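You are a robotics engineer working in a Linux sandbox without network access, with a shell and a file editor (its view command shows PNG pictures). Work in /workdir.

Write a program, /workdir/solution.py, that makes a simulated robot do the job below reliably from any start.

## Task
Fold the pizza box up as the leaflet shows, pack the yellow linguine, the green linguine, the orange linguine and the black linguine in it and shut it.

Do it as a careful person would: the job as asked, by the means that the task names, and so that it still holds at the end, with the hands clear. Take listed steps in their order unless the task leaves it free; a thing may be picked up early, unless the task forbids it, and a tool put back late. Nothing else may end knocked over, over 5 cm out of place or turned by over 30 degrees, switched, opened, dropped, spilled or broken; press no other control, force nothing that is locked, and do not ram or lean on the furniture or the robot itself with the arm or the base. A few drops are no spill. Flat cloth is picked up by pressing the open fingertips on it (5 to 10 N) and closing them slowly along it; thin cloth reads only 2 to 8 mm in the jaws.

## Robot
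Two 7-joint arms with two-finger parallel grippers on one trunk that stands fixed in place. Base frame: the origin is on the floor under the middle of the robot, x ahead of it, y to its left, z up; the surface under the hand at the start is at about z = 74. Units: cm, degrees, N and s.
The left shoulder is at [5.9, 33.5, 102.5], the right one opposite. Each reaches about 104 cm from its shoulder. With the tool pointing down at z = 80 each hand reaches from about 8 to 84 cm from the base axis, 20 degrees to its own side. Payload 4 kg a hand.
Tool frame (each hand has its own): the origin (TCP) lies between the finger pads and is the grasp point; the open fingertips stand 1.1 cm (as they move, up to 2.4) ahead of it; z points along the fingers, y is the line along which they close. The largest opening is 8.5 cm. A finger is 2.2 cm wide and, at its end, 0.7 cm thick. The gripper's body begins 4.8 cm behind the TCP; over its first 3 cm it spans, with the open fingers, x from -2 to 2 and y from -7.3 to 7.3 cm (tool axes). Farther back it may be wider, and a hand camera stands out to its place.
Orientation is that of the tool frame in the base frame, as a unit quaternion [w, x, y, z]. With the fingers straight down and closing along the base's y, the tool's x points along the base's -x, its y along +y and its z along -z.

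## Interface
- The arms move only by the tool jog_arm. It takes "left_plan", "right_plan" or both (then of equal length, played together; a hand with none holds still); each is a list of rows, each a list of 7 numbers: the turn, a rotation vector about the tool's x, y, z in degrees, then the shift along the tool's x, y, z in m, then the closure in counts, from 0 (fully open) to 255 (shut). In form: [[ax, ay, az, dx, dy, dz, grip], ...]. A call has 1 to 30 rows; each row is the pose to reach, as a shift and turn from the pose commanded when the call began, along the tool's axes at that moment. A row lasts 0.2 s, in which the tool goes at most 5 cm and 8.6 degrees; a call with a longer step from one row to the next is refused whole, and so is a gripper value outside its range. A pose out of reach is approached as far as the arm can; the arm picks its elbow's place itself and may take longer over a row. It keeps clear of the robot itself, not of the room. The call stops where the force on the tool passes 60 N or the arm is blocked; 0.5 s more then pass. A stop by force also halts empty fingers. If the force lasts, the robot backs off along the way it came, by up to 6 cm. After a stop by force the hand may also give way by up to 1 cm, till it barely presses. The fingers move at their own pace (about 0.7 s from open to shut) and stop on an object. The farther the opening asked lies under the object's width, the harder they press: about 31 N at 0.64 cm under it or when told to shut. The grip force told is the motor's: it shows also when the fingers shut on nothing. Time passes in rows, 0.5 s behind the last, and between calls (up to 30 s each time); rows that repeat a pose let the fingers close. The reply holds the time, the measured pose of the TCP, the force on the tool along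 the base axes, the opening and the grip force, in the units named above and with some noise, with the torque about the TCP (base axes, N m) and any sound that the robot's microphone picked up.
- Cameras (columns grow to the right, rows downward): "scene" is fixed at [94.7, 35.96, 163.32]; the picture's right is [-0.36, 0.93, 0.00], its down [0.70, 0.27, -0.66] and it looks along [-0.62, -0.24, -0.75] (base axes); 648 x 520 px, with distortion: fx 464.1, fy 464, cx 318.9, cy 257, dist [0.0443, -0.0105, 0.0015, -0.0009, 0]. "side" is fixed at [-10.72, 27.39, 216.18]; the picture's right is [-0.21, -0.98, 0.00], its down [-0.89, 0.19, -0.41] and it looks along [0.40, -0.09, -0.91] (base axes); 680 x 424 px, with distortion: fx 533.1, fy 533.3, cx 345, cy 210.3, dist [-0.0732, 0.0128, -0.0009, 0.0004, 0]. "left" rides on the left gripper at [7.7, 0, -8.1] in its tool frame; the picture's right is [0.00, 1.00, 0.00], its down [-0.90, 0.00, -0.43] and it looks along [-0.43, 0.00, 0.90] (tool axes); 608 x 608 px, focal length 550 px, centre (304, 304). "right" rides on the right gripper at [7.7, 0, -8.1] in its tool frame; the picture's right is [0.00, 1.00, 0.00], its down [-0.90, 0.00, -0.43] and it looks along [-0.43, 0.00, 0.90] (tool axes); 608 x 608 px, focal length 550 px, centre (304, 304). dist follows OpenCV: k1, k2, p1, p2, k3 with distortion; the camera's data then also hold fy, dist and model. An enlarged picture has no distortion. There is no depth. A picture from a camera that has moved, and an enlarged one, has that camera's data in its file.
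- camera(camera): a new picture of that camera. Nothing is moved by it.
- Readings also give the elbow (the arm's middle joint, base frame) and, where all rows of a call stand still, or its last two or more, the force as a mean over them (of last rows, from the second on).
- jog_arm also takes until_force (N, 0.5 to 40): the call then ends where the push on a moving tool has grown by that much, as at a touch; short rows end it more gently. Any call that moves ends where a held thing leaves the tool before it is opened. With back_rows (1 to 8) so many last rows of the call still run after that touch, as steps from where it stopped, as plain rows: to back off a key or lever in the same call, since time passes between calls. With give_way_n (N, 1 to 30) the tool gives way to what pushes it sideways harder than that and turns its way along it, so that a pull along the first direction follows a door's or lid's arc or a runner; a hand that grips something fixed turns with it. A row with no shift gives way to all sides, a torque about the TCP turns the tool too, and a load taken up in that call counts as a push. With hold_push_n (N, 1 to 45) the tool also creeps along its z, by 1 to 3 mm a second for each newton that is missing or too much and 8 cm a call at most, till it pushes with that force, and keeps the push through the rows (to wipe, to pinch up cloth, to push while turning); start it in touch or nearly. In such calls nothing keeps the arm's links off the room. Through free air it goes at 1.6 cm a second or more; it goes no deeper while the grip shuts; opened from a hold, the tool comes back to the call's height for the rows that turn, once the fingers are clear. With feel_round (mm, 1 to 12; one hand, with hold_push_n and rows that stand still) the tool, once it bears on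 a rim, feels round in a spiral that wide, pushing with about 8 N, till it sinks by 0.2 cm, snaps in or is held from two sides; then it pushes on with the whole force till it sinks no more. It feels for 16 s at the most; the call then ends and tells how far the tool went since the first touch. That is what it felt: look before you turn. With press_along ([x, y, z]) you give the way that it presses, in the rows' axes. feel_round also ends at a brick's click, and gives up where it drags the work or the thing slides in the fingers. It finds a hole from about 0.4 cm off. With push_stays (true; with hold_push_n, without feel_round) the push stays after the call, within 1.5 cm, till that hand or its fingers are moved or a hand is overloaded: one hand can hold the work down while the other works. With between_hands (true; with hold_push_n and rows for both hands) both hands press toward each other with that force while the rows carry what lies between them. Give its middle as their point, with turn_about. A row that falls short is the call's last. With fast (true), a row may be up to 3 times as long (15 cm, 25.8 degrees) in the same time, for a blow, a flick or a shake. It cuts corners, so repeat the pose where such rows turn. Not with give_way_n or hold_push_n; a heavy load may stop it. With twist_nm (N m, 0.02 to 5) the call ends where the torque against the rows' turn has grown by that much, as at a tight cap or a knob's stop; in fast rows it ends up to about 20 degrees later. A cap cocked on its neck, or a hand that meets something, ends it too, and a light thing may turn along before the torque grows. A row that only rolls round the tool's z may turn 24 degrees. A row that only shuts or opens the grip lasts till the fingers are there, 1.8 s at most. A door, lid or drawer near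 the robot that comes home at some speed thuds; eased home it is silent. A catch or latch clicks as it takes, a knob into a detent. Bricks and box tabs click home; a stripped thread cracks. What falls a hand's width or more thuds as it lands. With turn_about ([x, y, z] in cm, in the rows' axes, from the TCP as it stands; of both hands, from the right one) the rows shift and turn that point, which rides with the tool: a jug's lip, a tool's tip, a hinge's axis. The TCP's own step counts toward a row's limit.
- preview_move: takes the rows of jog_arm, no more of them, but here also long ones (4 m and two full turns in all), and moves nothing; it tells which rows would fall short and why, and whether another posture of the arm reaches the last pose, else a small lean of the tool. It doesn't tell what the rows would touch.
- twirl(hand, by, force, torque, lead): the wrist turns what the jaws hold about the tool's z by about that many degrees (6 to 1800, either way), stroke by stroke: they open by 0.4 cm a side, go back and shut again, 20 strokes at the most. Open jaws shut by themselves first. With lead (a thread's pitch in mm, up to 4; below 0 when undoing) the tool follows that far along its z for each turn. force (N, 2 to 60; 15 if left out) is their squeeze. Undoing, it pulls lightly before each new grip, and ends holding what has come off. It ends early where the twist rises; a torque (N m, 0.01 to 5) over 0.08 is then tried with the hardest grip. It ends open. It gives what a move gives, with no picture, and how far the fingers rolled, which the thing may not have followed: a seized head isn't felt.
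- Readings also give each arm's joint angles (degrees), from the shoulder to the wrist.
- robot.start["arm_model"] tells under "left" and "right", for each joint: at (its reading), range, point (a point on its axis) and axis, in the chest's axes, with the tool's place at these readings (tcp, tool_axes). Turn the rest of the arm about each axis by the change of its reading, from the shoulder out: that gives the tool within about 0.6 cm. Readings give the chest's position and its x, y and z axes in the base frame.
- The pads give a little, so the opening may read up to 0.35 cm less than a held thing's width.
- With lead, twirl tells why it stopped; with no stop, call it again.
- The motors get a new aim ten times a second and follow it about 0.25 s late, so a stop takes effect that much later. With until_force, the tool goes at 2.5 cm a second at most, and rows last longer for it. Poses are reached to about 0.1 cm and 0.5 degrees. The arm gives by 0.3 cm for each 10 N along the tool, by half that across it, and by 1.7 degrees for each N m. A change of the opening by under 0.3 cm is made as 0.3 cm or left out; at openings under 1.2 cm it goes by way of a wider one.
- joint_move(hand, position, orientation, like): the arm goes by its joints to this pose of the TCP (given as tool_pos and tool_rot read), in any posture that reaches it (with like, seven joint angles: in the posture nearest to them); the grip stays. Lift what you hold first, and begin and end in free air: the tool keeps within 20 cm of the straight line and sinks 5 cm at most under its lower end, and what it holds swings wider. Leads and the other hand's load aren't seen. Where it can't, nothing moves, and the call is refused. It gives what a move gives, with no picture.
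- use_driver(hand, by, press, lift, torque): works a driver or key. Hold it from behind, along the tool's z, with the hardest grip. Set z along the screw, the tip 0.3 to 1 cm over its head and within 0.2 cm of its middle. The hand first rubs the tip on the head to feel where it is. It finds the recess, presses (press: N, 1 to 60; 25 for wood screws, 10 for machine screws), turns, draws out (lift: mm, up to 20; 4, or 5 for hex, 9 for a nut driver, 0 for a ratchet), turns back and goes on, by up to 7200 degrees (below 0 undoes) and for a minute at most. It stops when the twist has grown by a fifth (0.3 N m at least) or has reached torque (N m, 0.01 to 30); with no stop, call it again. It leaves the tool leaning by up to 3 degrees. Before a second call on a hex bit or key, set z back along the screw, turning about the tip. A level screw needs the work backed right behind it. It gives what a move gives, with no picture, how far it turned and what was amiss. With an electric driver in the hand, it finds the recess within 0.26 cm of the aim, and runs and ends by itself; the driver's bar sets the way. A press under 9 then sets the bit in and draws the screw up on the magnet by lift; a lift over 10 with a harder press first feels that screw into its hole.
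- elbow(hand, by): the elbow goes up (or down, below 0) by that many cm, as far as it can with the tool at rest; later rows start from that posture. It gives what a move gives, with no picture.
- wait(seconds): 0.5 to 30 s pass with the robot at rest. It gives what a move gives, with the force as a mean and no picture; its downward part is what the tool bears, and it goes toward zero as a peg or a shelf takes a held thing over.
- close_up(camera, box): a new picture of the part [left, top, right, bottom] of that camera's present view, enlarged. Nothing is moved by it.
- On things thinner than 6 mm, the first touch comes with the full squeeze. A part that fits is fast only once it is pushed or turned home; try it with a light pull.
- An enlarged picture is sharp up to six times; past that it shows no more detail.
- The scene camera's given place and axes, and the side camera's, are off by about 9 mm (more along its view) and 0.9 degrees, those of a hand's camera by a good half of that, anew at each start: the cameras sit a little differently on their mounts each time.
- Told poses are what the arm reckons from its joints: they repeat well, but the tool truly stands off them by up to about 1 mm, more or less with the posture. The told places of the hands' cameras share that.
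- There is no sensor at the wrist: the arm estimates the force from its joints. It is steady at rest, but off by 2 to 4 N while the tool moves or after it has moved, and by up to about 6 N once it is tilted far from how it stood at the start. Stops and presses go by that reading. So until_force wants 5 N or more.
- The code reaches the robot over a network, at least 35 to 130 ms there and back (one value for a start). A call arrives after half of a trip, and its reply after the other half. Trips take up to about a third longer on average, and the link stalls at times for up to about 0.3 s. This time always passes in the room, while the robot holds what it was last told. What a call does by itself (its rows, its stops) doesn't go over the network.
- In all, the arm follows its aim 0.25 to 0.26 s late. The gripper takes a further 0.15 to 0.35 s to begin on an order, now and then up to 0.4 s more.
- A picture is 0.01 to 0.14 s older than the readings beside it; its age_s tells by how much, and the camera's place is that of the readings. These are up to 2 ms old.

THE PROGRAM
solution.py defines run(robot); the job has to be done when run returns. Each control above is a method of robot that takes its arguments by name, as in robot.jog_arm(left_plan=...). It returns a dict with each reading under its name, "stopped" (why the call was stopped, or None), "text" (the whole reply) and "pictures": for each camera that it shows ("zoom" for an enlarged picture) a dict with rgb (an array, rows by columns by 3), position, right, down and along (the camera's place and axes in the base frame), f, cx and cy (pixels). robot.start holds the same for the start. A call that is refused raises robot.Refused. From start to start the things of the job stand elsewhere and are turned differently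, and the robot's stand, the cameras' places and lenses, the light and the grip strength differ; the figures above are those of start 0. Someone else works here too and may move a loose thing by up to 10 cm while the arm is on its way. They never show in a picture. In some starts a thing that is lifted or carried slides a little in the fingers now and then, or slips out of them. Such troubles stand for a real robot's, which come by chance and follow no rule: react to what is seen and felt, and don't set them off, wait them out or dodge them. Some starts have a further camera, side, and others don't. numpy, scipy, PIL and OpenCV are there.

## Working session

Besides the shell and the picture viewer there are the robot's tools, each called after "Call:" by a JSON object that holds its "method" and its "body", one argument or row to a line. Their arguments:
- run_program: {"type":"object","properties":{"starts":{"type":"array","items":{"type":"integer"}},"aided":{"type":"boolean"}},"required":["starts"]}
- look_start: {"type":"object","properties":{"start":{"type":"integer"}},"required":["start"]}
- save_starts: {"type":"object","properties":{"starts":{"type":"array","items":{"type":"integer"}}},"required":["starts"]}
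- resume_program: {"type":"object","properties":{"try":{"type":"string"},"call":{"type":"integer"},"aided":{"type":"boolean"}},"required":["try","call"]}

Start 0 reads:
time: 0.0
left_tool_pos: [46.23, 56.18, 108.26]
left_tool_rot: [0.0, 0.0, 1.0, 0.0]
left_contact_force: [0.0, 0.0, 0.0]
left_torque: [0.0, 0.0, 0.0]
left_grip_width: 8.53
left_finger_force: 0.0
left_joint angles: [-7.0, 22.8, 36.4, 74.6, -13.4, 86.8, -138.1]
left_elbow: [22.49, 35.69, 141.12]
right_tool_pos: [37.57, 2.23, 104.68]
right_tool_rot: [0.0, 0.0, 1.0, 0.0]
right_contact_force: [0.0, 0.0, 0.0]
right_torque: [0.0, 0.0, 0.0]
right_grip_width: 8.53
right_finger_force: 0.1
right_joint angles: [51.0, 22.8, 4.7, 77.5, -1.9, 79.8, 133.6]
right_elbow: [16.73, -20.61, 141.2]
chest position: [-0.0, 0.01, 102.47]
chest axes: [[1.0, 0.0004, 0.0], [-0.0004, 1.0, 0.0], [0.0, 0.0, 1.0]]
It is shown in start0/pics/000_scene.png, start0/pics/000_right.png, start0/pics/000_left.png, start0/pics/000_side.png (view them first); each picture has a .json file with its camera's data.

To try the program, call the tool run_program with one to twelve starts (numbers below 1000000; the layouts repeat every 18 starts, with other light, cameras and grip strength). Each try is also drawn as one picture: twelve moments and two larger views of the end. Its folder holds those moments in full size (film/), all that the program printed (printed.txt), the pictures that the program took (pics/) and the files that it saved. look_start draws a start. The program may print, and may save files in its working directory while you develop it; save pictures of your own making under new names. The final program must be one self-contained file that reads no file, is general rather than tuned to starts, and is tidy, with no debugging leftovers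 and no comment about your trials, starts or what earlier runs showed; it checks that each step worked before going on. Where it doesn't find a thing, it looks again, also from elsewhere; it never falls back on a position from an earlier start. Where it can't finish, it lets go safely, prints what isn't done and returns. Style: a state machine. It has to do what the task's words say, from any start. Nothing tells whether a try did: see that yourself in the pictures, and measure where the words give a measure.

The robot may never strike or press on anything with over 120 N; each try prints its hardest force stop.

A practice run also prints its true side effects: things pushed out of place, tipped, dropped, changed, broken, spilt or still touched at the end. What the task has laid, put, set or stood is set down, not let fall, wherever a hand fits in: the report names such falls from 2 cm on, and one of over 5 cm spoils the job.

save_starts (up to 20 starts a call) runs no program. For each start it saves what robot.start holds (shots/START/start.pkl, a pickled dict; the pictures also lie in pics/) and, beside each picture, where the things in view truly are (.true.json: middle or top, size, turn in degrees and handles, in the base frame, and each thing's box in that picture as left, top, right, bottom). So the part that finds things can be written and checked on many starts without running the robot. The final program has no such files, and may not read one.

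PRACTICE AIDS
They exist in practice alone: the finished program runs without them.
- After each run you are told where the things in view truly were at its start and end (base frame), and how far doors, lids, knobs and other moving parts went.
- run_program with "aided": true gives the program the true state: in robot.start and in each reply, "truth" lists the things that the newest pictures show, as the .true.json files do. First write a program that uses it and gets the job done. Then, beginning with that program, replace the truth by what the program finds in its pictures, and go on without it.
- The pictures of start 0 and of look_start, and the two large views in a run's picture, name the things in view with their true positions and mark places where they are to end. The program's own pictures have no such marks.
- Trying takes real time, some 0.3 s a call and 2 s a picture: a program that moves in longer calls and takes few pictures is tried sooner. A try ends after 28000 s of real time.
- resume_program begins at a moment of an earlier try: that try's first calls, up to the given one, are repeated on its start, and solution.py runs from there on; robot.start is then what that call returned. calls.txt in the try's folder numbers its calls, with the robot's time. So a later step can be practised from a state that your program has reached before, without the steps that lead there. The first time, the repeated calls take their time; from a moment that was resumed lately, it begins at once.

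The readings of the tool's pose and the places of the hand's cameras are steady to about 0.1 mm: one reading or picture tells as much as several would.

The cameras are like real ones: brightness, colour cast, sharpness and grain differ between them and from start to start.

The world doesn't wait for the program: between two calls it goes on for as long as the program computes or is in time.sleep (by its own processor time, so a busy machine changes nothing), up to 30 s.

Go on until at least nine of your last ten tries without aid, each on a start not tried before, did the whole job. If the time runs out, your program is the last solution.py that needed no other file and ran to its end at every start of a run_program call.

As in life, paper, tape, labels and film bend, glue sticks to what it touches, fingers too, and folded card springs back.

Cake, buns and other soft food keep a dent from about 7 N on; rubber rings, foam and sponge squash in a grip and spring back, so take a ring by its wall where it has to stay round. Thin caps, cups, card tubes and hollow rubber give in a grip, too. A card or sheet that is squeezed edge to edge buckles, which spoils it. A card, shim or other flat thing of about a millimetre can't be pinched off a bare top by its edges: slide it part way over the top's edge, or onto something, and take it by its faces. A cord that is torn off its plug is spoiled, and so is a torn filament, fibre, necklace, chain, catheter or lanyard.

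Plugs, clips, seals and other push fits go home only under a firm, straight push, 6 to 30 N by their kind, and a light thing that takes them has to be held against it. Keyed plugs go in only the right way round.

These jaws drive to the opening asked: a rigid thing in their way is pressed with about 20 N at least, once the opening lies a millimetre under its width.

```bash
cd /workdir; ls -laR . | head -50; cat start0/pics/*.json; nproc; free -g; python3 -V; pip list 2>/dev/null
```

```text
.:
total 16
drwxr-xr-x  4 agent agent 4096 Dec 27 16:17 .
drwxr-xr-x 22 root  root  4096 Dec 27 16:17 ..
drwxr-xr-x  2 agent agent 4096 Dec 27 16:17 pics
drwxr-xr-x  3 agent agent 4096 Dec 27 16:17 start0

./pics:
total 8
drwxr-xr-x 2 agent agent 4096 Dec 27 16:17 .
drwxr-xr-x 4 agent agent 4096 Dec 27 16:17 ..

./start0:
total 12
drwxr-xr-x 3 agent agent 4096 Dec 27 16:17 .
drwxr-xr-x 4 agent agent 4096 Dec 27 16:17 ..
drwxr-xr-x 2 agent agent 4096 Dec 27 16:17 pics

./start0/pics:
total 1880
drwxr-xr-x 2 agent agent   4096 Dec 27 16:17 .
drwxr-xr-x 3 agent agent   4096 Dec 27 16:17 ..
-rw-r--r-- 1 agent agent    191 Jan  1  1970 000_left.json
-rw-r--r-- 1 agent agent 507067 Jan  1  1970 000_left.png
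-rw-r--r-- 1 agent agent    192 Jan  1  1970 000_right.json
-rw-r--r-- 1 agent agent 439450 Jan  1  1970 000_right.png
-rw-r--r-- 1 agent agent    273 Jan  1  1970 000_scene.json
-rw-r--r-- 1 agent agent 489333 Jan  1  1970 000_scene.png
-rw-r--r-- 1 agent agent    276 Jan  1  1970 000_side.json
-rw-r--r-- 1 agent agent 457144 Jan  1  1970 000_side.png
{"position": [38.5, 56.18, 116.43], "right": [-0.0019, 1.0, 0.001], "down": [0.9025, 0.0013, 0.4309], "along": [0.4309, 0.0018, -0.9025], "f": 550.0, "cx": 304.0, "cy": 304.0, "age_s": 0.113}{"position": [29.91, 2.14, 112.89], "right": [-0.0015, 1.0, 0.0017], "down": [0.9024, 0.0005, 0.4309], "along": [0.4309, 0.0022, -0.9024], "f": 550.0, "cx": 304.0, "cy": 304.0, "age_s": 0.096}{"position": [94.7, 35.96, 163.32], "right": [-0.3599, 0.933, 0.0], "down": [0.6984, 0.2694, -0.6631], "along": [-0.6187, -0.2387, -0.7485], "f": 464.1, "cx": 318.9, "cy": 257.0, "fy": 464.0, "dist": [0.0443, -0.0105, 0.0015, -0.0009, 0], "model": "radial", "age_s": 0.102}{"position": [-10.72, 27.39, 216.18], "right": [-0.2128, -0.9771, 0.0], "down": [-0.8917, 0.1943, -0.4088], "along": [0.3994, -0.087, -0.9126], "f": 533.1, "cx": 345.0, "cy": 210.3, "fy": 533.3, "dist": [-0.0732, 0.0128, -0.0009, 0.0004, 0], "model": "radial", "age_s": 0.089}2
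               total        used        free      shared  buff/cache   available
Mem:               3           0           3           0           0           3
Swap:              0           0           0
Python 3.13.15
```

View /workdir/start0/pics/000_scene.png

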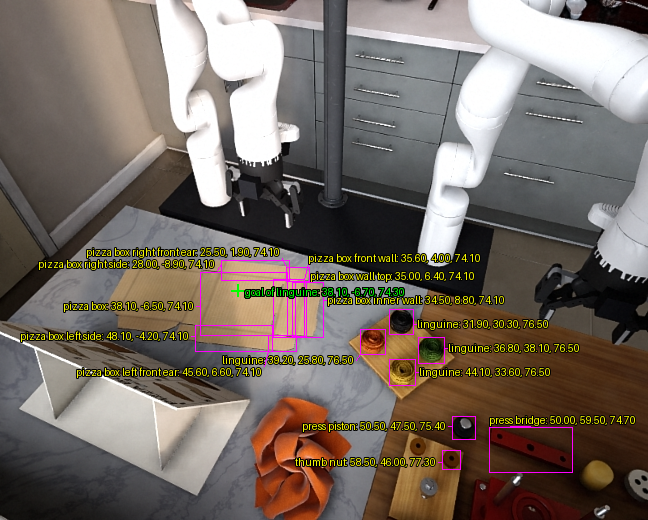

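View /workdir/start0/pics/000_right.png

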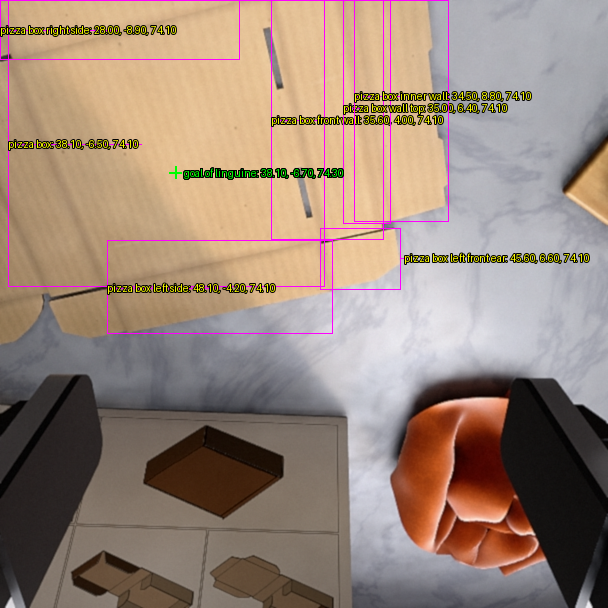

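View /workdir/start0/pics/000_left.png

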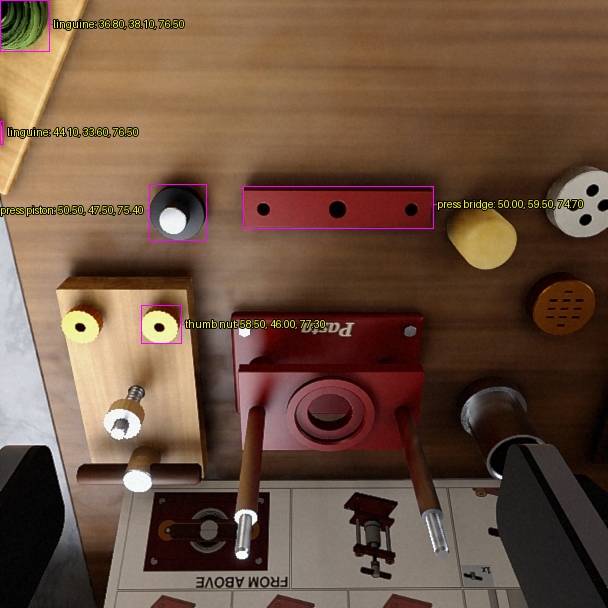

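View /workdir/start0/pics/000_side.png

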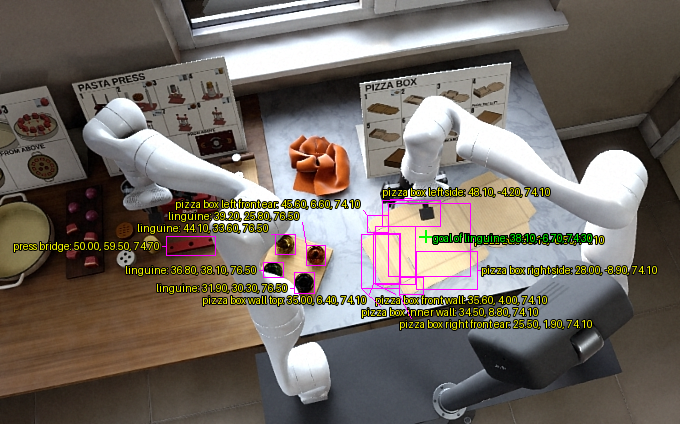

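Call:
{"method": "save_starts", "body": {
  "starts": [0,1,2,3,4,5,6,7,8,9,10,11,12,13,14,15,16,17]
}}

```text
shots/0: start.pkl, pics/000_scene.true.json, pics/000_right.true.json, pics/000_left.true.json, pics/000_side.true.json
shots/1: start.pkl, pics/000_scene.true.json, pics/000_right.true.json, pics/000_left.true.json, pics/000_side.true.json
shots/2: start.pkl, pics/000_scene.true.json, pics/000_right.true.json, pics/000_left.true.json, pics/000_side.true.json
shots/3: start.pkl, pics/000_scene.true.json, pics/000_right.true.json, pics/000_left.true.json, pics/000_side.true.json
shots/4: start.pkl, pics/000_scene.true.json, pics/000_right.true.json, pics/000_left.true.json, pics/000_side.true.json
shots/5: start.pkl, pics/000_scene.true.json, pics/000_right.true.json, pics/000_left.true.json, pics/000_side.true.json
shots/6: start.pkl, pics/000_scene.true.json, pics/000_right.true.json, pics/000_left.true.json, pics/000_side.true.json
shots/7: start.pkl, pics/000_scene.true.json, pics/000_right.true.json, pics/000_left.true.json, pics/000_side.true.json
shots/8: start.pkl, pics/000_scene.true.json, pics/000_right.true.json, pics/000_left.true.json, pics/000_side.true.json
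shots/9: start.pkl, pics/000_scene.true.json, pics/000_right.true.json, pics/000_left.true.json, pics/000_side.true.json
shots/10: start.pkl, pics/000_scene.true.json, pics/000_right.true.json, pics/000_left.true.json, pics/000_side.true.json
shots/11: start.pkl, pics/000_scene.true.json, pics/000_right.true.json, pics/000_left.true.json, pics/000_side.true.json
shots/12: start.pkl, pics/000_scene.true.json, pics/000_right.true.json, pics/000_left.true.json, pics/000_side.true.json
shots/13: start.pkl, pics/000_scene.true.json, pics/000_right.true.json, pics/000_left.true.json, pics/000_side.true.json
shots/14: start.pkl, pics/000_scene.true.json, pics/000_right.true.json, pics/000_left.true.json, pics/000_side.true.json
shots/15: start.pkl, pics/000_scene.true.json, pics/000_right.true.json, pics/000_left.true.json, pics/000_side.true.json
shots/16: start.pkl, pics/000_scene.true.json, pics/000_right.true.json, pics/000_left.true.json, pics/000_side.true.json
shots/17: start.pkl, pics/000_scene.true.json, pics/000_right.true.json, pics/000_left.true.json, pics/000_side.true.json
```

```bash
cd /workdir; ls -R shots | head -40; cat shots/0/pics/*scene.true.json; python3 -c "
import numpy, scipy, cv2, PIL; print(numpy.__version__, scipy.__version__, cv2.__version__, PIL.__version__)"
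```

```text
shots:
0
1
10
11
12
13
14
15
16
17
2
3
4
5
6
7
8
9

shots/0:
pics
start.pkl

shots/0/pics:
000_left.json
000_left.png
000_left.true.json
000_right.json
000_right.png
000_right.true.json
000_scene.json
000_scene.png
000_scene.true.json
000_side.json
000_side.png
000_side.true.json

shots/1:
pics
{"time_s": 0.0, "things": [{"name": "pizza box", "centre": [38.1, -6.5, 74.1], "size": [16.3, 17.3, 0.3], "yaw": -167.0, "tilt": 0, "foot_top_z": [74.0, 74.3], "box": [200, 272, 287, 335]}, {"name": "linguine", "centre": [44.1, 33.6, 76.5], "size": [5.4, 5.3, 3.0], "yaw": 148.0, "tilt": 0, "foot_top_z": [75.0, 78.0], "box": [389, 359, 415, 385]}, {"name": "pizza box inside", "top": [38.1, -6.7, 74.3], "size": [13.6, 13.6], "yaw": -167.0}, {"name": "linguine", "centre": [36.8, 38.1, 76.5], "size": [5.4, 5.3, 3.0], "yaw": -142.0, "tilt": 0, "foot_top_z": [75.0, 78.0], "box": [418, 337, 444, 363]}, {"name": "linguine", "centre": [39.2, 25.8, 76.5], "size": [5.4, 5.3, 3.0], "yaw": -72.0, "tilt": 0, "foot_top_z": [75.0, 78.0], "box": [360, 329, 385, 354]}, {"name": "linguine", "centre": [31.9, 30.3, 76.5], "size": [5.4, 5.3, 3.0], "yaw": -2.0, "tilt": 0, "foot_top_z": [75.0, 78.0], "box": [389, 309, 413, 334]}, {"name": "pizza box front wall", "centre": [35.6, 4.0, 74.1], "moves": "turns", "axis": [0.97, 0.23, 0.0], "pivot": [36.1, 1.9, 74.1], "now": -0.0, "shut_open": [90.0, 0.0], "box": [273, 279, 304, 337]}, {"name": "pizza box wall top", "centre": [35.0, 6.4, 74.1], "moves": "turns", "axis": [0.97, 0.23, 0.0], "pivot": [35.1, 6.1, 74.1], "now": -0.0, "shut_open": [90.0, 0.0], "box": [292, 282, 306, 336]}, {"name": "pizza box inner wall", "centre": [34.5, 8.8, 74.1], "handles": [[34.2, 10.1, 74.1]], "moves": "turns", "axis": [0.97, 0.23, 0.0], "pivot": [35.0, 6.8, 74.1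], "now": 0.0, "shut_open": [90.0, 0.0], "box": [295, 282, 323, 337]}, {"name": "pizza box left front ear", "centre": [45.6, 6.6, 74.1], "handles": [[44.3, 8.4, 74.1]], "moves": "turns", "axis": [0.97, 0.23, 0.0], "pivot": [46.3, 3.9, 74.1], "now": -0.0, "shut_open": [90.0, 0.0], "box": [268, 335, 296, 351]}, {"name": "pizza box right front ear", "centre": [25.5, 1.9, 74.1], "handles": [[25.5, 4.0, 74.1]], "moves": "turns", "axis": [0.97, 0.23, 0.0], "pivot": [26.1, -0.8, 74.1], "now": -0.0, "shut_open": [90.0, 0.0], "box": [286, 267, 309, 281]}, {"name": "pizza box left side", "centre": [48.1, -4.2, 74.1], "moves": "turns", "axis": [0.23, -0.97, 0.0], "pivot": [46.0, -4.7, 74.1], "now": 0.0, "shut_open": [90.0, 0.0], "box": [195, 325, 272, 351]}, {"name": "pizza box right side", "centre": [28.0, -8.9, 74.1], "moves": "turns", "axis": [-0.23, 0.97, 0.0], "pivot": [30.1, -8.4, 74.1], "now": 0.0, "shut_open": [90.0, 0.0], "box": [221, 260, 289, 280]}, {"name": "press bridge", "centre": [50.0, 59.5, 74.7], "size": [14.0, 2.8, 1.4], "yaw": -90.0, "tilt": 0, "foot_top_z": [74.0, 75.4], "box": [489, 427, 572, 472]}, {"name": "thumb nut", "centre": [58.5, 46.0, 77.3], "size": [2.8, 2.8, 1.5], "yaw": 90.0, "tilt": 0, "foot_top_z": [76.6, 78.1], "box": [442, 450, 460, 469]}, {"name": "press piston", "centre": [50.5, 47.5, 75.4], "size": [4.1, 4.1, 2.8], "yaw": 90.0, "tilt": 0, "foot_top_z": [74.0, 76.8], "box": [452, 416, 475, 439]}]}2.3.5 1.16.1 4.12.0 12.3.0
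```

```bash
cd /workdir; python3 -c "
import pickle, numpy as np
s=pickle.load(open('shots/0/start.pkl','rb'))
for k,v in s.items():
    if k=='pictures':
        for c,p in v.items(): print(c,{a:(b if a!='rgb' else b.shape) for a,b in p.items()})
    else: print(k,v)
"
python3 -c "
import json,glob
for i in range(18):
    th={}
    ling=[]
    for f in glob.glob(f'shots/{i}/pics/*.true.json'):
        for t in json.load(open(f))['things']:
            if t['name']=='linguine':
                if t['centre'] not in [l['centre'] for l in ling]: ling.append(t)
            else: th[t['name']]=t
    b=th['pizza box']
    print(i,b['centre'],b['size'],b['yaw'],[(l['centre'],l['size']) for l in ling], [n for n in th if 'pizza' not in n])
    print('   ',[n[10:] for n in th if 'pizza' in n], len(glob.glob(f'shots/{i}/pics/*.png')))
"

```

```text
stopped None
text time: 0.0
left_tool_pos: [46.23, 56.18, 108.26]
left_tool_rot: [0.0, 0.0, 1.0, 0.0]
left_contact_force: [0.0, 0.0, 0.0]
left_torque: [0.0, 0.0, 0.0]
left_grip_width: 8.53
left_finger_force: 0.0
left_joint angles: [-7.0, 22.8, 36.4, 74.6, -13.4, 86.8, -138.1]
left_elbow: [22.49, 35.69, 141.12]
right_tool_pos: [37.57, 2.23, 104.68]
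right_tool_rot: [0.0, 0.0, 1.0, 0.0]
right_contact_force: [0.0, 0.0, 0.0]
right_torque: [0.0, 0.0, 0.0]
right_grip_width: 8.53
right_finger_force: 0.1
right_joint angles: [51.0, 22.8, 4.7, 77.5, -1.9, 79.8, 133.6]
right_elbow: [16.73, -20.61, 141.2]
chest position: [-0.0, 0.01, 102.47]
chest axes: [[1.0, 0.0004, 0.0], [-0.0004, 1.0, 0.0], [0.0, 0.0, 1.0]]
time 0.0
left_tool_pos [46.23, 56.18, 108.26]
left_tool_rot [0.0, 0.0, 1.0, 0.0]
left_contact_force [0.0, 0.0, 0.0]
left_torque [0.0, 0.0, 0.0]
left_grip_width 8.53
left_finger_force 0.0
left_joint angles [-7.0, 22.8, 36.4, 74.6, -13.4, 86.8, -138.1]
left_elbow [22.49, 35.69, 141.12]
right_tool_pos [37.57, 2.23, 104.68]
right_tool_rot [0.0, 0.0, 1.0, 0.0]
right_contact_force [0.0, 0.0, 0.0]
right_torque [0.0, 0.0, 0.0]
right_grip_width 8.53
right_finger_force 0.1
right_joint angles [51.0, 22.8, 4.7, 77.5, -1.9, 79.8, 133.6]
right_elbow [16.73, -20.61, 141.2]
chest position [-0.0, 0.01, 102.47]
chest axes [[1.0, 0.0004, 0.0], [-0.0004, 1.0, 0.0], [0.0, 0.0, 1.0]]
scene {'position': array([ 94.7 ,  35.96, 163.32]), 'right': array([-0.3599,  0.933 ,  0.    ]), 'down': array([ 0.6984,  0.2694, -0.6631]), 'along': array([-0.6187, -0.2387, -0.7485]), 'f': 464.1, 'cx': 318.9, 'cy': 257.0, 'fy': 464.0, 'dist': array([ 0.0443, -0.0105,  0.0015, -0.0009,  0.    ]), 'model': 'radial', 'age_s': 0.102, 'rgb': (520, 648, 3)}
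right {'position': array([ 29.91,   2.14, 112.89]), 'right': array([-0.0015,  1.    ,  0.0017]), 'down': array([9.024e-01, 5.000e-04, 4.309e-01]), 'along': array([ 0.4309,  0.0022, -0.9024]), 'f': 550.0, 'cx': 304.0, 'cy': 304.0, 'age_s': 0.096, 'rgb': (608, 608, 3)}
left {'position': array([ 38.5 ,  56.18, 116.43]), 'right': array([-0.0019,  1.    ,  0.001 ]), 'down': array([0.9025, 0.0013, 0.4309]), 'along': array([ 0.4309,  0.0018, -0.9025]), 'f': 550.0, 'cx': 304.0, 'cy': 304.0, 'age_s': 0.113, 'rgb': (608, 608, 3)}
side {'position': array([-10.72,  27.39, 216.18]), 'right': array([-0.2128, -0.9771,  0.    ]), 'down': array([-0.8917,  0.1943, -0.4088]), 'along': array([ 0.3994, -0.087 , -0.9126]), 'f': 533.1, 'cx': 345.0, 'cy': 210.3, 'fy': 533.3, 'dist': array([-0.0732,  0.0128, -0.0009,  0.0004,  0.    ]), 'model': 'radial', 'age_s': 0.089, 'rgb': (424, 680, 3)}
arm_model {'left': {'at': [-6.98, 22.85, 36.41, 74.56, -13.36, 86.81, -138.08], 'range': [[-175.0, 175.0], [-126.0, 126.0], [-175.0, 175.0], [2.0, 145.0], [-175.0, 175.0], [-117.0, 117.0], [-175.0, 175.0]], 'point': [[6.0, 33.0, -12.84], [5.93, 33.53, 0.0], [13.97, 35.16, 19.39], [22.48, 35.68, 38.63], [38.37, 49.13, 37.32], [46.25, 56.18, 36.73], [46.26, 56.16, 19.98]], 'axis': [[0.0, 0.0, -1.0], [-0.1215, 0.9926, 0.0], [0.3854, 0.0472, 0.9215], [-0.6407, 0.7324, 0.2305], [0.7427, 0.6673, -0.0558], [-0.6684, 0.7438, -0.0003], [0.0001, -0.0003, -1.0]], 'slides': [False, False, False, False, False, False, False], 'tcp': [46.26, 56.16, 5.78], 'tool_axes': [[-1.0, -0.0004, -0.0001], [-0.0004, 1.0, -0.0003], [0.0001, -0.0003, -1.0]]}, 'right': {'at': [51.01, 22.8, 4.7, 77.48, -1.85, 79.79, 133.63], 'range': [[-175.0, 175.0], [-126.0, 126.0], [-175.0, 175.0], [2.0, 145.0], [-175.0, 175.0], [-117.0, 117.0], [-175.0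, 175.0]], 'point': [[6.0, -33.0, -12.84], [6.42, -33.34, 0.0], [12.04, -27.4, 19.39], [16.71, -20.63, 38.77], [30.4, -5.35, 35.05], [37.59, 2.21, 33.18], [37.58, 2.22, 16.43]], 'axis': [[0.0, 0.0, 1.0], [-0.7772, 0.6292, 0.0], [-0.2438, -0.3012, -0.9219], [-0.7271, 0.6858, -0.0317], [-0.6793, -0.7121, 0.1773], [-0.7235, 0.6903, 0.0001], [0.0, -0.0001, 1.0]], 'slides': [False, False, False, False, False, False, False], 'tcp': [37.57, 2.22, 2.23], 'tool_axes': [[-1.0, 0.0004, 0.0], [0.0004, 1.0, 0.0001], [0.0, 0.0001, -1.0]]}}
0 [38.1, -6.5, 74.1] [16.3, 17.3, 0.3] -167.0 [([44.1, 33.6, 76.5], [5.4, 5.3, 3.0]), ([36.8, 38.1, 76.5], [5.4, 5.3, 3.0]), ([39.2, 25.8, 76.5], [5.4, 5.3, 3.0]), ([31.9, 30.3, 76.5], [5.4, 5.3, 3.0])] ['press bridge', 'thumb nut', 'press piston']
    ['', 'inside', 'front wall', 'wall top', 'inner wall', 'left front ear', 'right front ear', 'left side', 'right side'] 4
1 [50.5, -24.3, 74.1] [16.3, 17.3, 0.3] -173.0 [([41.1, 14.8, 76.5], [5.4, 5.3, 3.0]), ([45.2, 7.2, 76.5], [5.4, 5.3, 3.0]), ([49.2, 19.1, 76.5], [5.4, 5.3, 3.0]), ([53.3, 11.5, 76.5], [5.4, 5.3, 3.0])] ['pasta nest board', 'press piston', 'thumb nut']
    ['', 'inside', 'front wall', 'wall top', 'left side', 'right side', 'inner wall', 'left front ear', 'right front ear'] 4
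2 [47.7, -26.6, 74.1] [16.3, 17.3, 0.3] 152.0 [([45.0, 14.1, 76.5], [5.4, 5.3, 3.0]), ([39.3, 7.7, 76.5], [5.4, 5.3, 3.0]), ([51.9, 8.0, 76.5], [5.4, 5.3, 3.0]), ([46.2, 1.6, 76.5], [5.4, 5.3, 3.0])] ['pasta nest board', 'thumb nut', 'press piston', 'press spindle']
    ['', 'inside', 'inner wall', 'front wall', 'right side', 'left side', 'right front ear'] 4
3 [51.9, -17.5, 74.1] [16.3, 17.3, 0.3] 156.0 [([61.7, 11.6, 76.5], [5.4, 5.3, 3.0]), ([63.3, 20.1, 76.5], [5.4, 5.3, 3.0]), ([52.7, 13.3, 76.5], [5.4, 5.3, 3.0]), ([54.2, 21.7, 76.5], [5.4, 5.3, 3.0])] ['pasta nest board', 'press piston']
    ['', 'inside', 'right side', 'right front ear', 'right back ear', 'front wall', 'back wall', 'wall top', 'inner wall', 'left side'] 4
4 [37.6, -21.1, 74.1] [16.3, 17.3, 0.3] 163.0 [([46.2, 17.3, 76.5], [5.4, 5.3, 3.0]), ([40.4, 10.9, 76.5], [5.4, 5.3, 3.0]), ([52.9, 11.1, 76.5], [5.4, 5.3, 3.0]), ([47.1, 4.7, 76.5], [5.4, 5.3, 3.0])] ['pasta nest board']
    ['', 'inside', 'left side', 'left back ear', 'left front ear', 'back wall', 'front wall', 'leaflet', 'wall top', 'left lid wing', 'inner wall'] 4
5 [62.4, -21.8, 74.1] [16.3, 17.3, 0.3] 157.0 [([59.4, 15.5, 76.5], [5.4, 5.3, 3.0]), ([51.0, 13.5, 76.5], [5.4, 5.3, 3.0]), ([61.5, 6.5, 76.5], [5.4, 5.3, 3.0]), ([53.1, 4.6, 76.5], [5.4, 5.3, 3.0])] ['pasta nest board']
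    ['', 'inside', 'right back ear', 'right side', 'back wall', 'right lid wing', 'right front ear', 'lid', 'front wall', 'left back ear', 'left side'] 4
6 [56.4, -7.6, 74.1] [16.3, 17.3, 0.3] 169.0 [([44.1, 29.0, 76.5], [5.4, 5.3, 3.0]), ([49.6, 22.4, 76.5], [5.4, 5.3, 3.0]), ([51.2, 34.9, 76.5], [5.4, 5.3, 3.0]), ([56.7, 28.3, 76.5], [5.4, 5.3, 3.0])] ['pasta nest board', 'press piston', 'thumb nut', 'press bridge', 'press spindle']
    ['', 'inside', 'right side', 'right back ear', 'right front ear', 'back wall'] 4
7 [44.9, -14.1, 74.1] [16.3, 17.3, 0.3] 167.0 [([39.7, 14.6, 76.5], [5.4, 5.3, 3.0]), ([45.1, 21.3, 76.5], [5.4, 5.3, 3.0]), ([32.5, 20.4, 76.5], [5.4, 5.3, 3.0]), ([37.9, 27.1, 76.5], [5.4, 5.3, 3.0])] ['thumb nut', 'pasta nest board', 'press piston']
    ['', 'inside', 'left side', 'left back ear', 'back wall', 'leaflet', 'left front ear', 'front wall'] 4
8 [51.5, -4.1, 74.1] [16.3, 17.3, 0.3] -160.0 [([44.8, 21.7, 76.5], [5.4, 5.3, 3.0]), ([53.2, 23.4, 76.5], [5.4, 5.3, 3.0]), ([42.9, 30.7, 76.5], [5.4, 5.3, 3.0]), ([51.4, 32.4, 76.5], [5.4, 5.3, 3.0])] ['press piston', 'thumb nut', 'press bridge', 'press spindle', 'pasta nest board', 'pasta dough', 'press parts block']
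    ['', 'inside', 'right side', 'right front ear'] 4
9 [44.9, -19.9, 74.1] [16.3, 17.3, 0.3] 161.0 [([37.8, 10.3, 76.5], [5.4, 5.3, 3.0]), ([44.5, 5.0, 76.5], [5.4, 5.3, 3.0]), ([43.5, 17.5, 76.5], [5.4, 5.3, 3.0]), ([50.2, 12.2, 76.5], [5.4, 5.3, 3.0])] ['pasta nest board']
    ['', 'inside', 'left side', 'back wall', 'left back ear', 'front wall', 'left front ear', 'right side', 'wall top', 'right back ear', 'inner wall'] 4
10 [43.6, -15.9, 74.1] [16.3, 17.3, 0.3] -158.0 [([43.2, 13.7, 76.5], [5.4, 5.3, 3.0]), ([50.8, 17.8, 76.5], [5.4, 5.3, 3.0]), ([38.8, 21.8, 76.5], [5.4, 5.3, 3.0]), ([46.4, 25.9, 76.5], [5.4, 5.3, 3.0])] ['pasta nest board', 'press piston', 'thumb nut', 'press spindle', 'press bridge']
    ['', 'inside', 'front wall', 'left side', 'wall top', 'left front ear'] 4
11 [46.4, -16.9, 74.1] [16.3, 17.3, 0.3] 178.0 [([31.9, 12.0, 76.5], [5.4, 5.3, 3.0]), ([39.8, 8.6, 76.5], [5.4, 5.3, 3.0]), ([35.6, 20.4, 76.5], [5.4, 5.3, 3.0]), ([43.5, 17.0, 76.5], [5.4, 5.3, 3.0])] ['thumb nut', 'press piston', 'pasta nest board', 'press spindle']
    ['', 'inside', 'back wall', 'left back ear', 'left side', 'right back ear', 'lid'] 4
12 [41.1, -21.6, 74.1] [16.3, 17.3, 0.3] 173.0 [([51.0, 19.4, 76.5], [5.4, 5.3, 3.0]), ([48.9, 11.1, 76.5], [5.4, 5.3, 3.0]), ([59.9, 17.1, 76.5], [5.4, 5.3, 3.0]), ([57.8, 8.8, 76.5], [5.4, 5.3, 3.0])] ['pasta nest board', 'thumb nut']
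    ['', 'inside', 'left side', 'left front ear', 'left back ear', 'front wall', 'wall top', 'back wall', 'inner wall', 'right side'] 4
13 [34.5, -23.0, 74.1] [16.3, 17.3, 0.3] 180.0 [([27.5, 19.0, 76.5], [5.4, 5.3, 3.0]), ([29.5, 10.7, 76.5], [5.4, 5.3, 3.0]), ([36.5, 21.2, 76.5], [5.4, 5.3, 3.0]), ([38.5, 12.8, 76.5], [5.4, 5.3, 3.0])] ['pasta nest board', 'thumb nut', 'press piston']
    ['', 'inside', 'left front ear', 'wall top', 'front wall', 'inner wall', 'left side', 'right front ear'] 4
14 [40.3, -22.3, 74.1] [16.3, 17.3, 0.3] -164.0 [([45.4, 13.0, 76.5], [5.4, 5.3, 3.0]), ([43.0, 21.3, 76.5], [5.4, 5.3, 3.0]), ([36.5, 10.5, 76.5], [5.4, 5.3, 3.0]), ([34.2, 18.8, 76.5], [5.4, 5.3, 3.0])] ['thumb nut', 'pasta nest board', 'press spindle']
    ['', 'inside', 'left side', 'left front ear', 'left back ear', 'leaflet', 'front wall', 'back wall', 'wall top'] 4
15 [44.5, -15.8, 74.1] [16.3, 17.3, 0.3] -179.0 [([49.5, 26.0, 76.5], [5.4, 5.3, 3.0]), ([46.0, 18.2, 76.5], [5.4, 5.3, 3.0]), ([57.9, 22.2, 76.5], [5.4, 5.3, 3.0]), ([54.3, 14.4, 76.5], [5.4, 5.3, 3.0])] ['pasta nest board']
    ['', 'inside', 'left side', 'left back ear', 'back wall', 'left front ear', 'front wall', 'leaflet', 'wall top', 'right side', 'inner wall'] 4
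16 [57.2, -24.3, 74.1] [16.3, 17.3, 0.3] 156.0 [([47.5, 12.2, 76.5], [5.4, 5.3, 3.0]), ([48.2, 3.6, 76.5], [5.4, 5.3, 3.0]), ([56.7, 12.9, 76.5], [5.4, 5.3, 3.0]), ([57.4, 4.4, 76.5], [5.4, 5.3, 3.0])] ['pasta nest board', 'thumb nut', 'press piston', 'press spindle']
    ['', 'inside', 'right back ear', 'back wall', 'right side', 'right lid wing', 'lid'] 4
17 [39.8, -17.9, 74.1] [16.3, 17.3, 0.3] 170.0 [([28.1, 17.7, 76.5], [5.4, 5.3, 3.0]), ([24.6, 9.9, 76.5], [5.4, 5.3, 3.0]), ([36.5, 14.0, 76.5], [5.4, 5.3, 3.0]), ([33.0, 6.1, 76.5], [5.4, 5.3, 3.0])] []
    ['', 'inside', 'leaflet', 'left side', 'left back ear', 'left front ear', 'back wall', 'front wall', 'wall top', 'left lid wing', 'inner wall', 'right side'] 4
```

```bash
cd /workdir; python3 -c "
import pickle, numpy as np, cv2
ims=[]
for i in range(18):
    s=pickle.load(open(f'shots/{i}/start.pkl','rb'))
    im=s['pictures']['scene']['rgb'][:,:,::-1].copy()
    print(i, im.shape, s['pictures']['scene']['position'], s['right_tool_pos'], s['left_tool_pos'], s['chest position'])
    im=cv2.resize(im,(648,520)); cv2.putText(im,str(i),(10,30),0,1,(0,0,255),2)
    ims.append(im)
for k in range(3):
    cv2.imwrite(f'm{k}.jpg',np.vstack([np.hstack(ims[k*6:k*6+3]),np.hstack(ims[k*6+3:k*6+6])]))
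"

```

```text
0 (520, 648, 3) [ 94.7   35.96 163.32] [37.57, 2.23, 104.68] [46.23, 56.18, 108.26] [-0.0, 0.01, 102.47]
1 (520, 648, 3) [  5.39 -82.77 146.36] [50.29, -20.57, 103.67] [51.55, 17.22, 98.19] [0.01, -0.02, 102.48]
2 (520, 648, 3) [ 24.66 -82.87 152.32] [48.55, -24.43, 106.17] [53.38, 10.16, 97.74] [0.0, 0.0, 102.48]
3 (520, 648, 3) [ -8.92  34.48 141.24] [44.08, -13.27, 108.25] [48.34, 24.82, 107.59] [-0.0, -0.0, 102.48]
4 (520, 648, 3) [-10.46  26.36 152.11] [48.01, -25.64, 102.98] [44.7, 10.71, 107.61] [0.01, -0.01, 102.5]
5 (520, 648, 3) [  3.75  32.18 142.98] [49.0, -23.43, 98.69] [50.25, 20.67, 102.98] [0.0, 0.0, 102.47]
6 (520, 648, 3) [  14.91 -100.39  155.99] [37.29, -5.2, 104.62] [47.57, 40.85, 100.91] [-0.01, -0.0, 102.48]
7 (520, 648, 3) [ 19.99  43.54 166.75] [51.33, -17.85, 104.36] [47.65, 26.24, 103.04] [0.01, 0.01, 102.49]
8 (520, 648, 3) [ 39.49 -60.5  157.06] [37.39, -3.96, 105.76] [54.11, 43.42, 101.64] [0.0, 0.0, 102.48]
9 (520, 648, 3) [  33.38 -119.58  155.56] [48.78, -23.98, 106.15] [43.27, 15.58, 108.08] [-0.02, 0.01, 102.49]
10 (520, 648, 3) [ 12.3  -83.04 134.22] [44.38, -12.06, 106.48] [49.45, 29.5, 99.21] [-0.0, 0.01, 102.48]
11 (520, 648, 3) [ 28.82 -76.67 147.12] [48.36, -24.8, 107.92] [48.04, 25.55, 104.3] [0.01, -0.0, 102.48]
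12 (520, 648, 3) [-28.43  43.68 176.78] [50.14, -21.0, 100.21] [51.12, 18.35, 103.52] [0.01, -0.0, 102.49]
13 (520, 648, 3) [ 19.77 -75.31 157.97] [44.79, -10.37, 103.91] [41.51, 19.77, 107.53] [-0.01, -0.01, 102.48]
14 (520, 648, 3) [ 34.51 -89.54 144.41] [51.2, -18.21, 97.51] [50.68, 19.44, 101.26] [0.0, -0.01, 102.45]
15 (520, 648, 3) [ 16.85 -71.67 147.88] [51.59, -17.1, 102.13] [47.51, 26.39, 103.36] [-0.01, 0.02, 102.49]
16 (520, 648, 3) [ 23.69 -89.22 134.48] [45.77, -29.42, 107.38] [52.25, 15.09, 101.38] [0.01, -0.03, 102.48]
17 (520, 648, 3) [  9.36 -86.69 135.43] [50.08, -21.1, 97.36] [43.15, 15.86, 106.21] [0.02, -0.01, 102.47]
```

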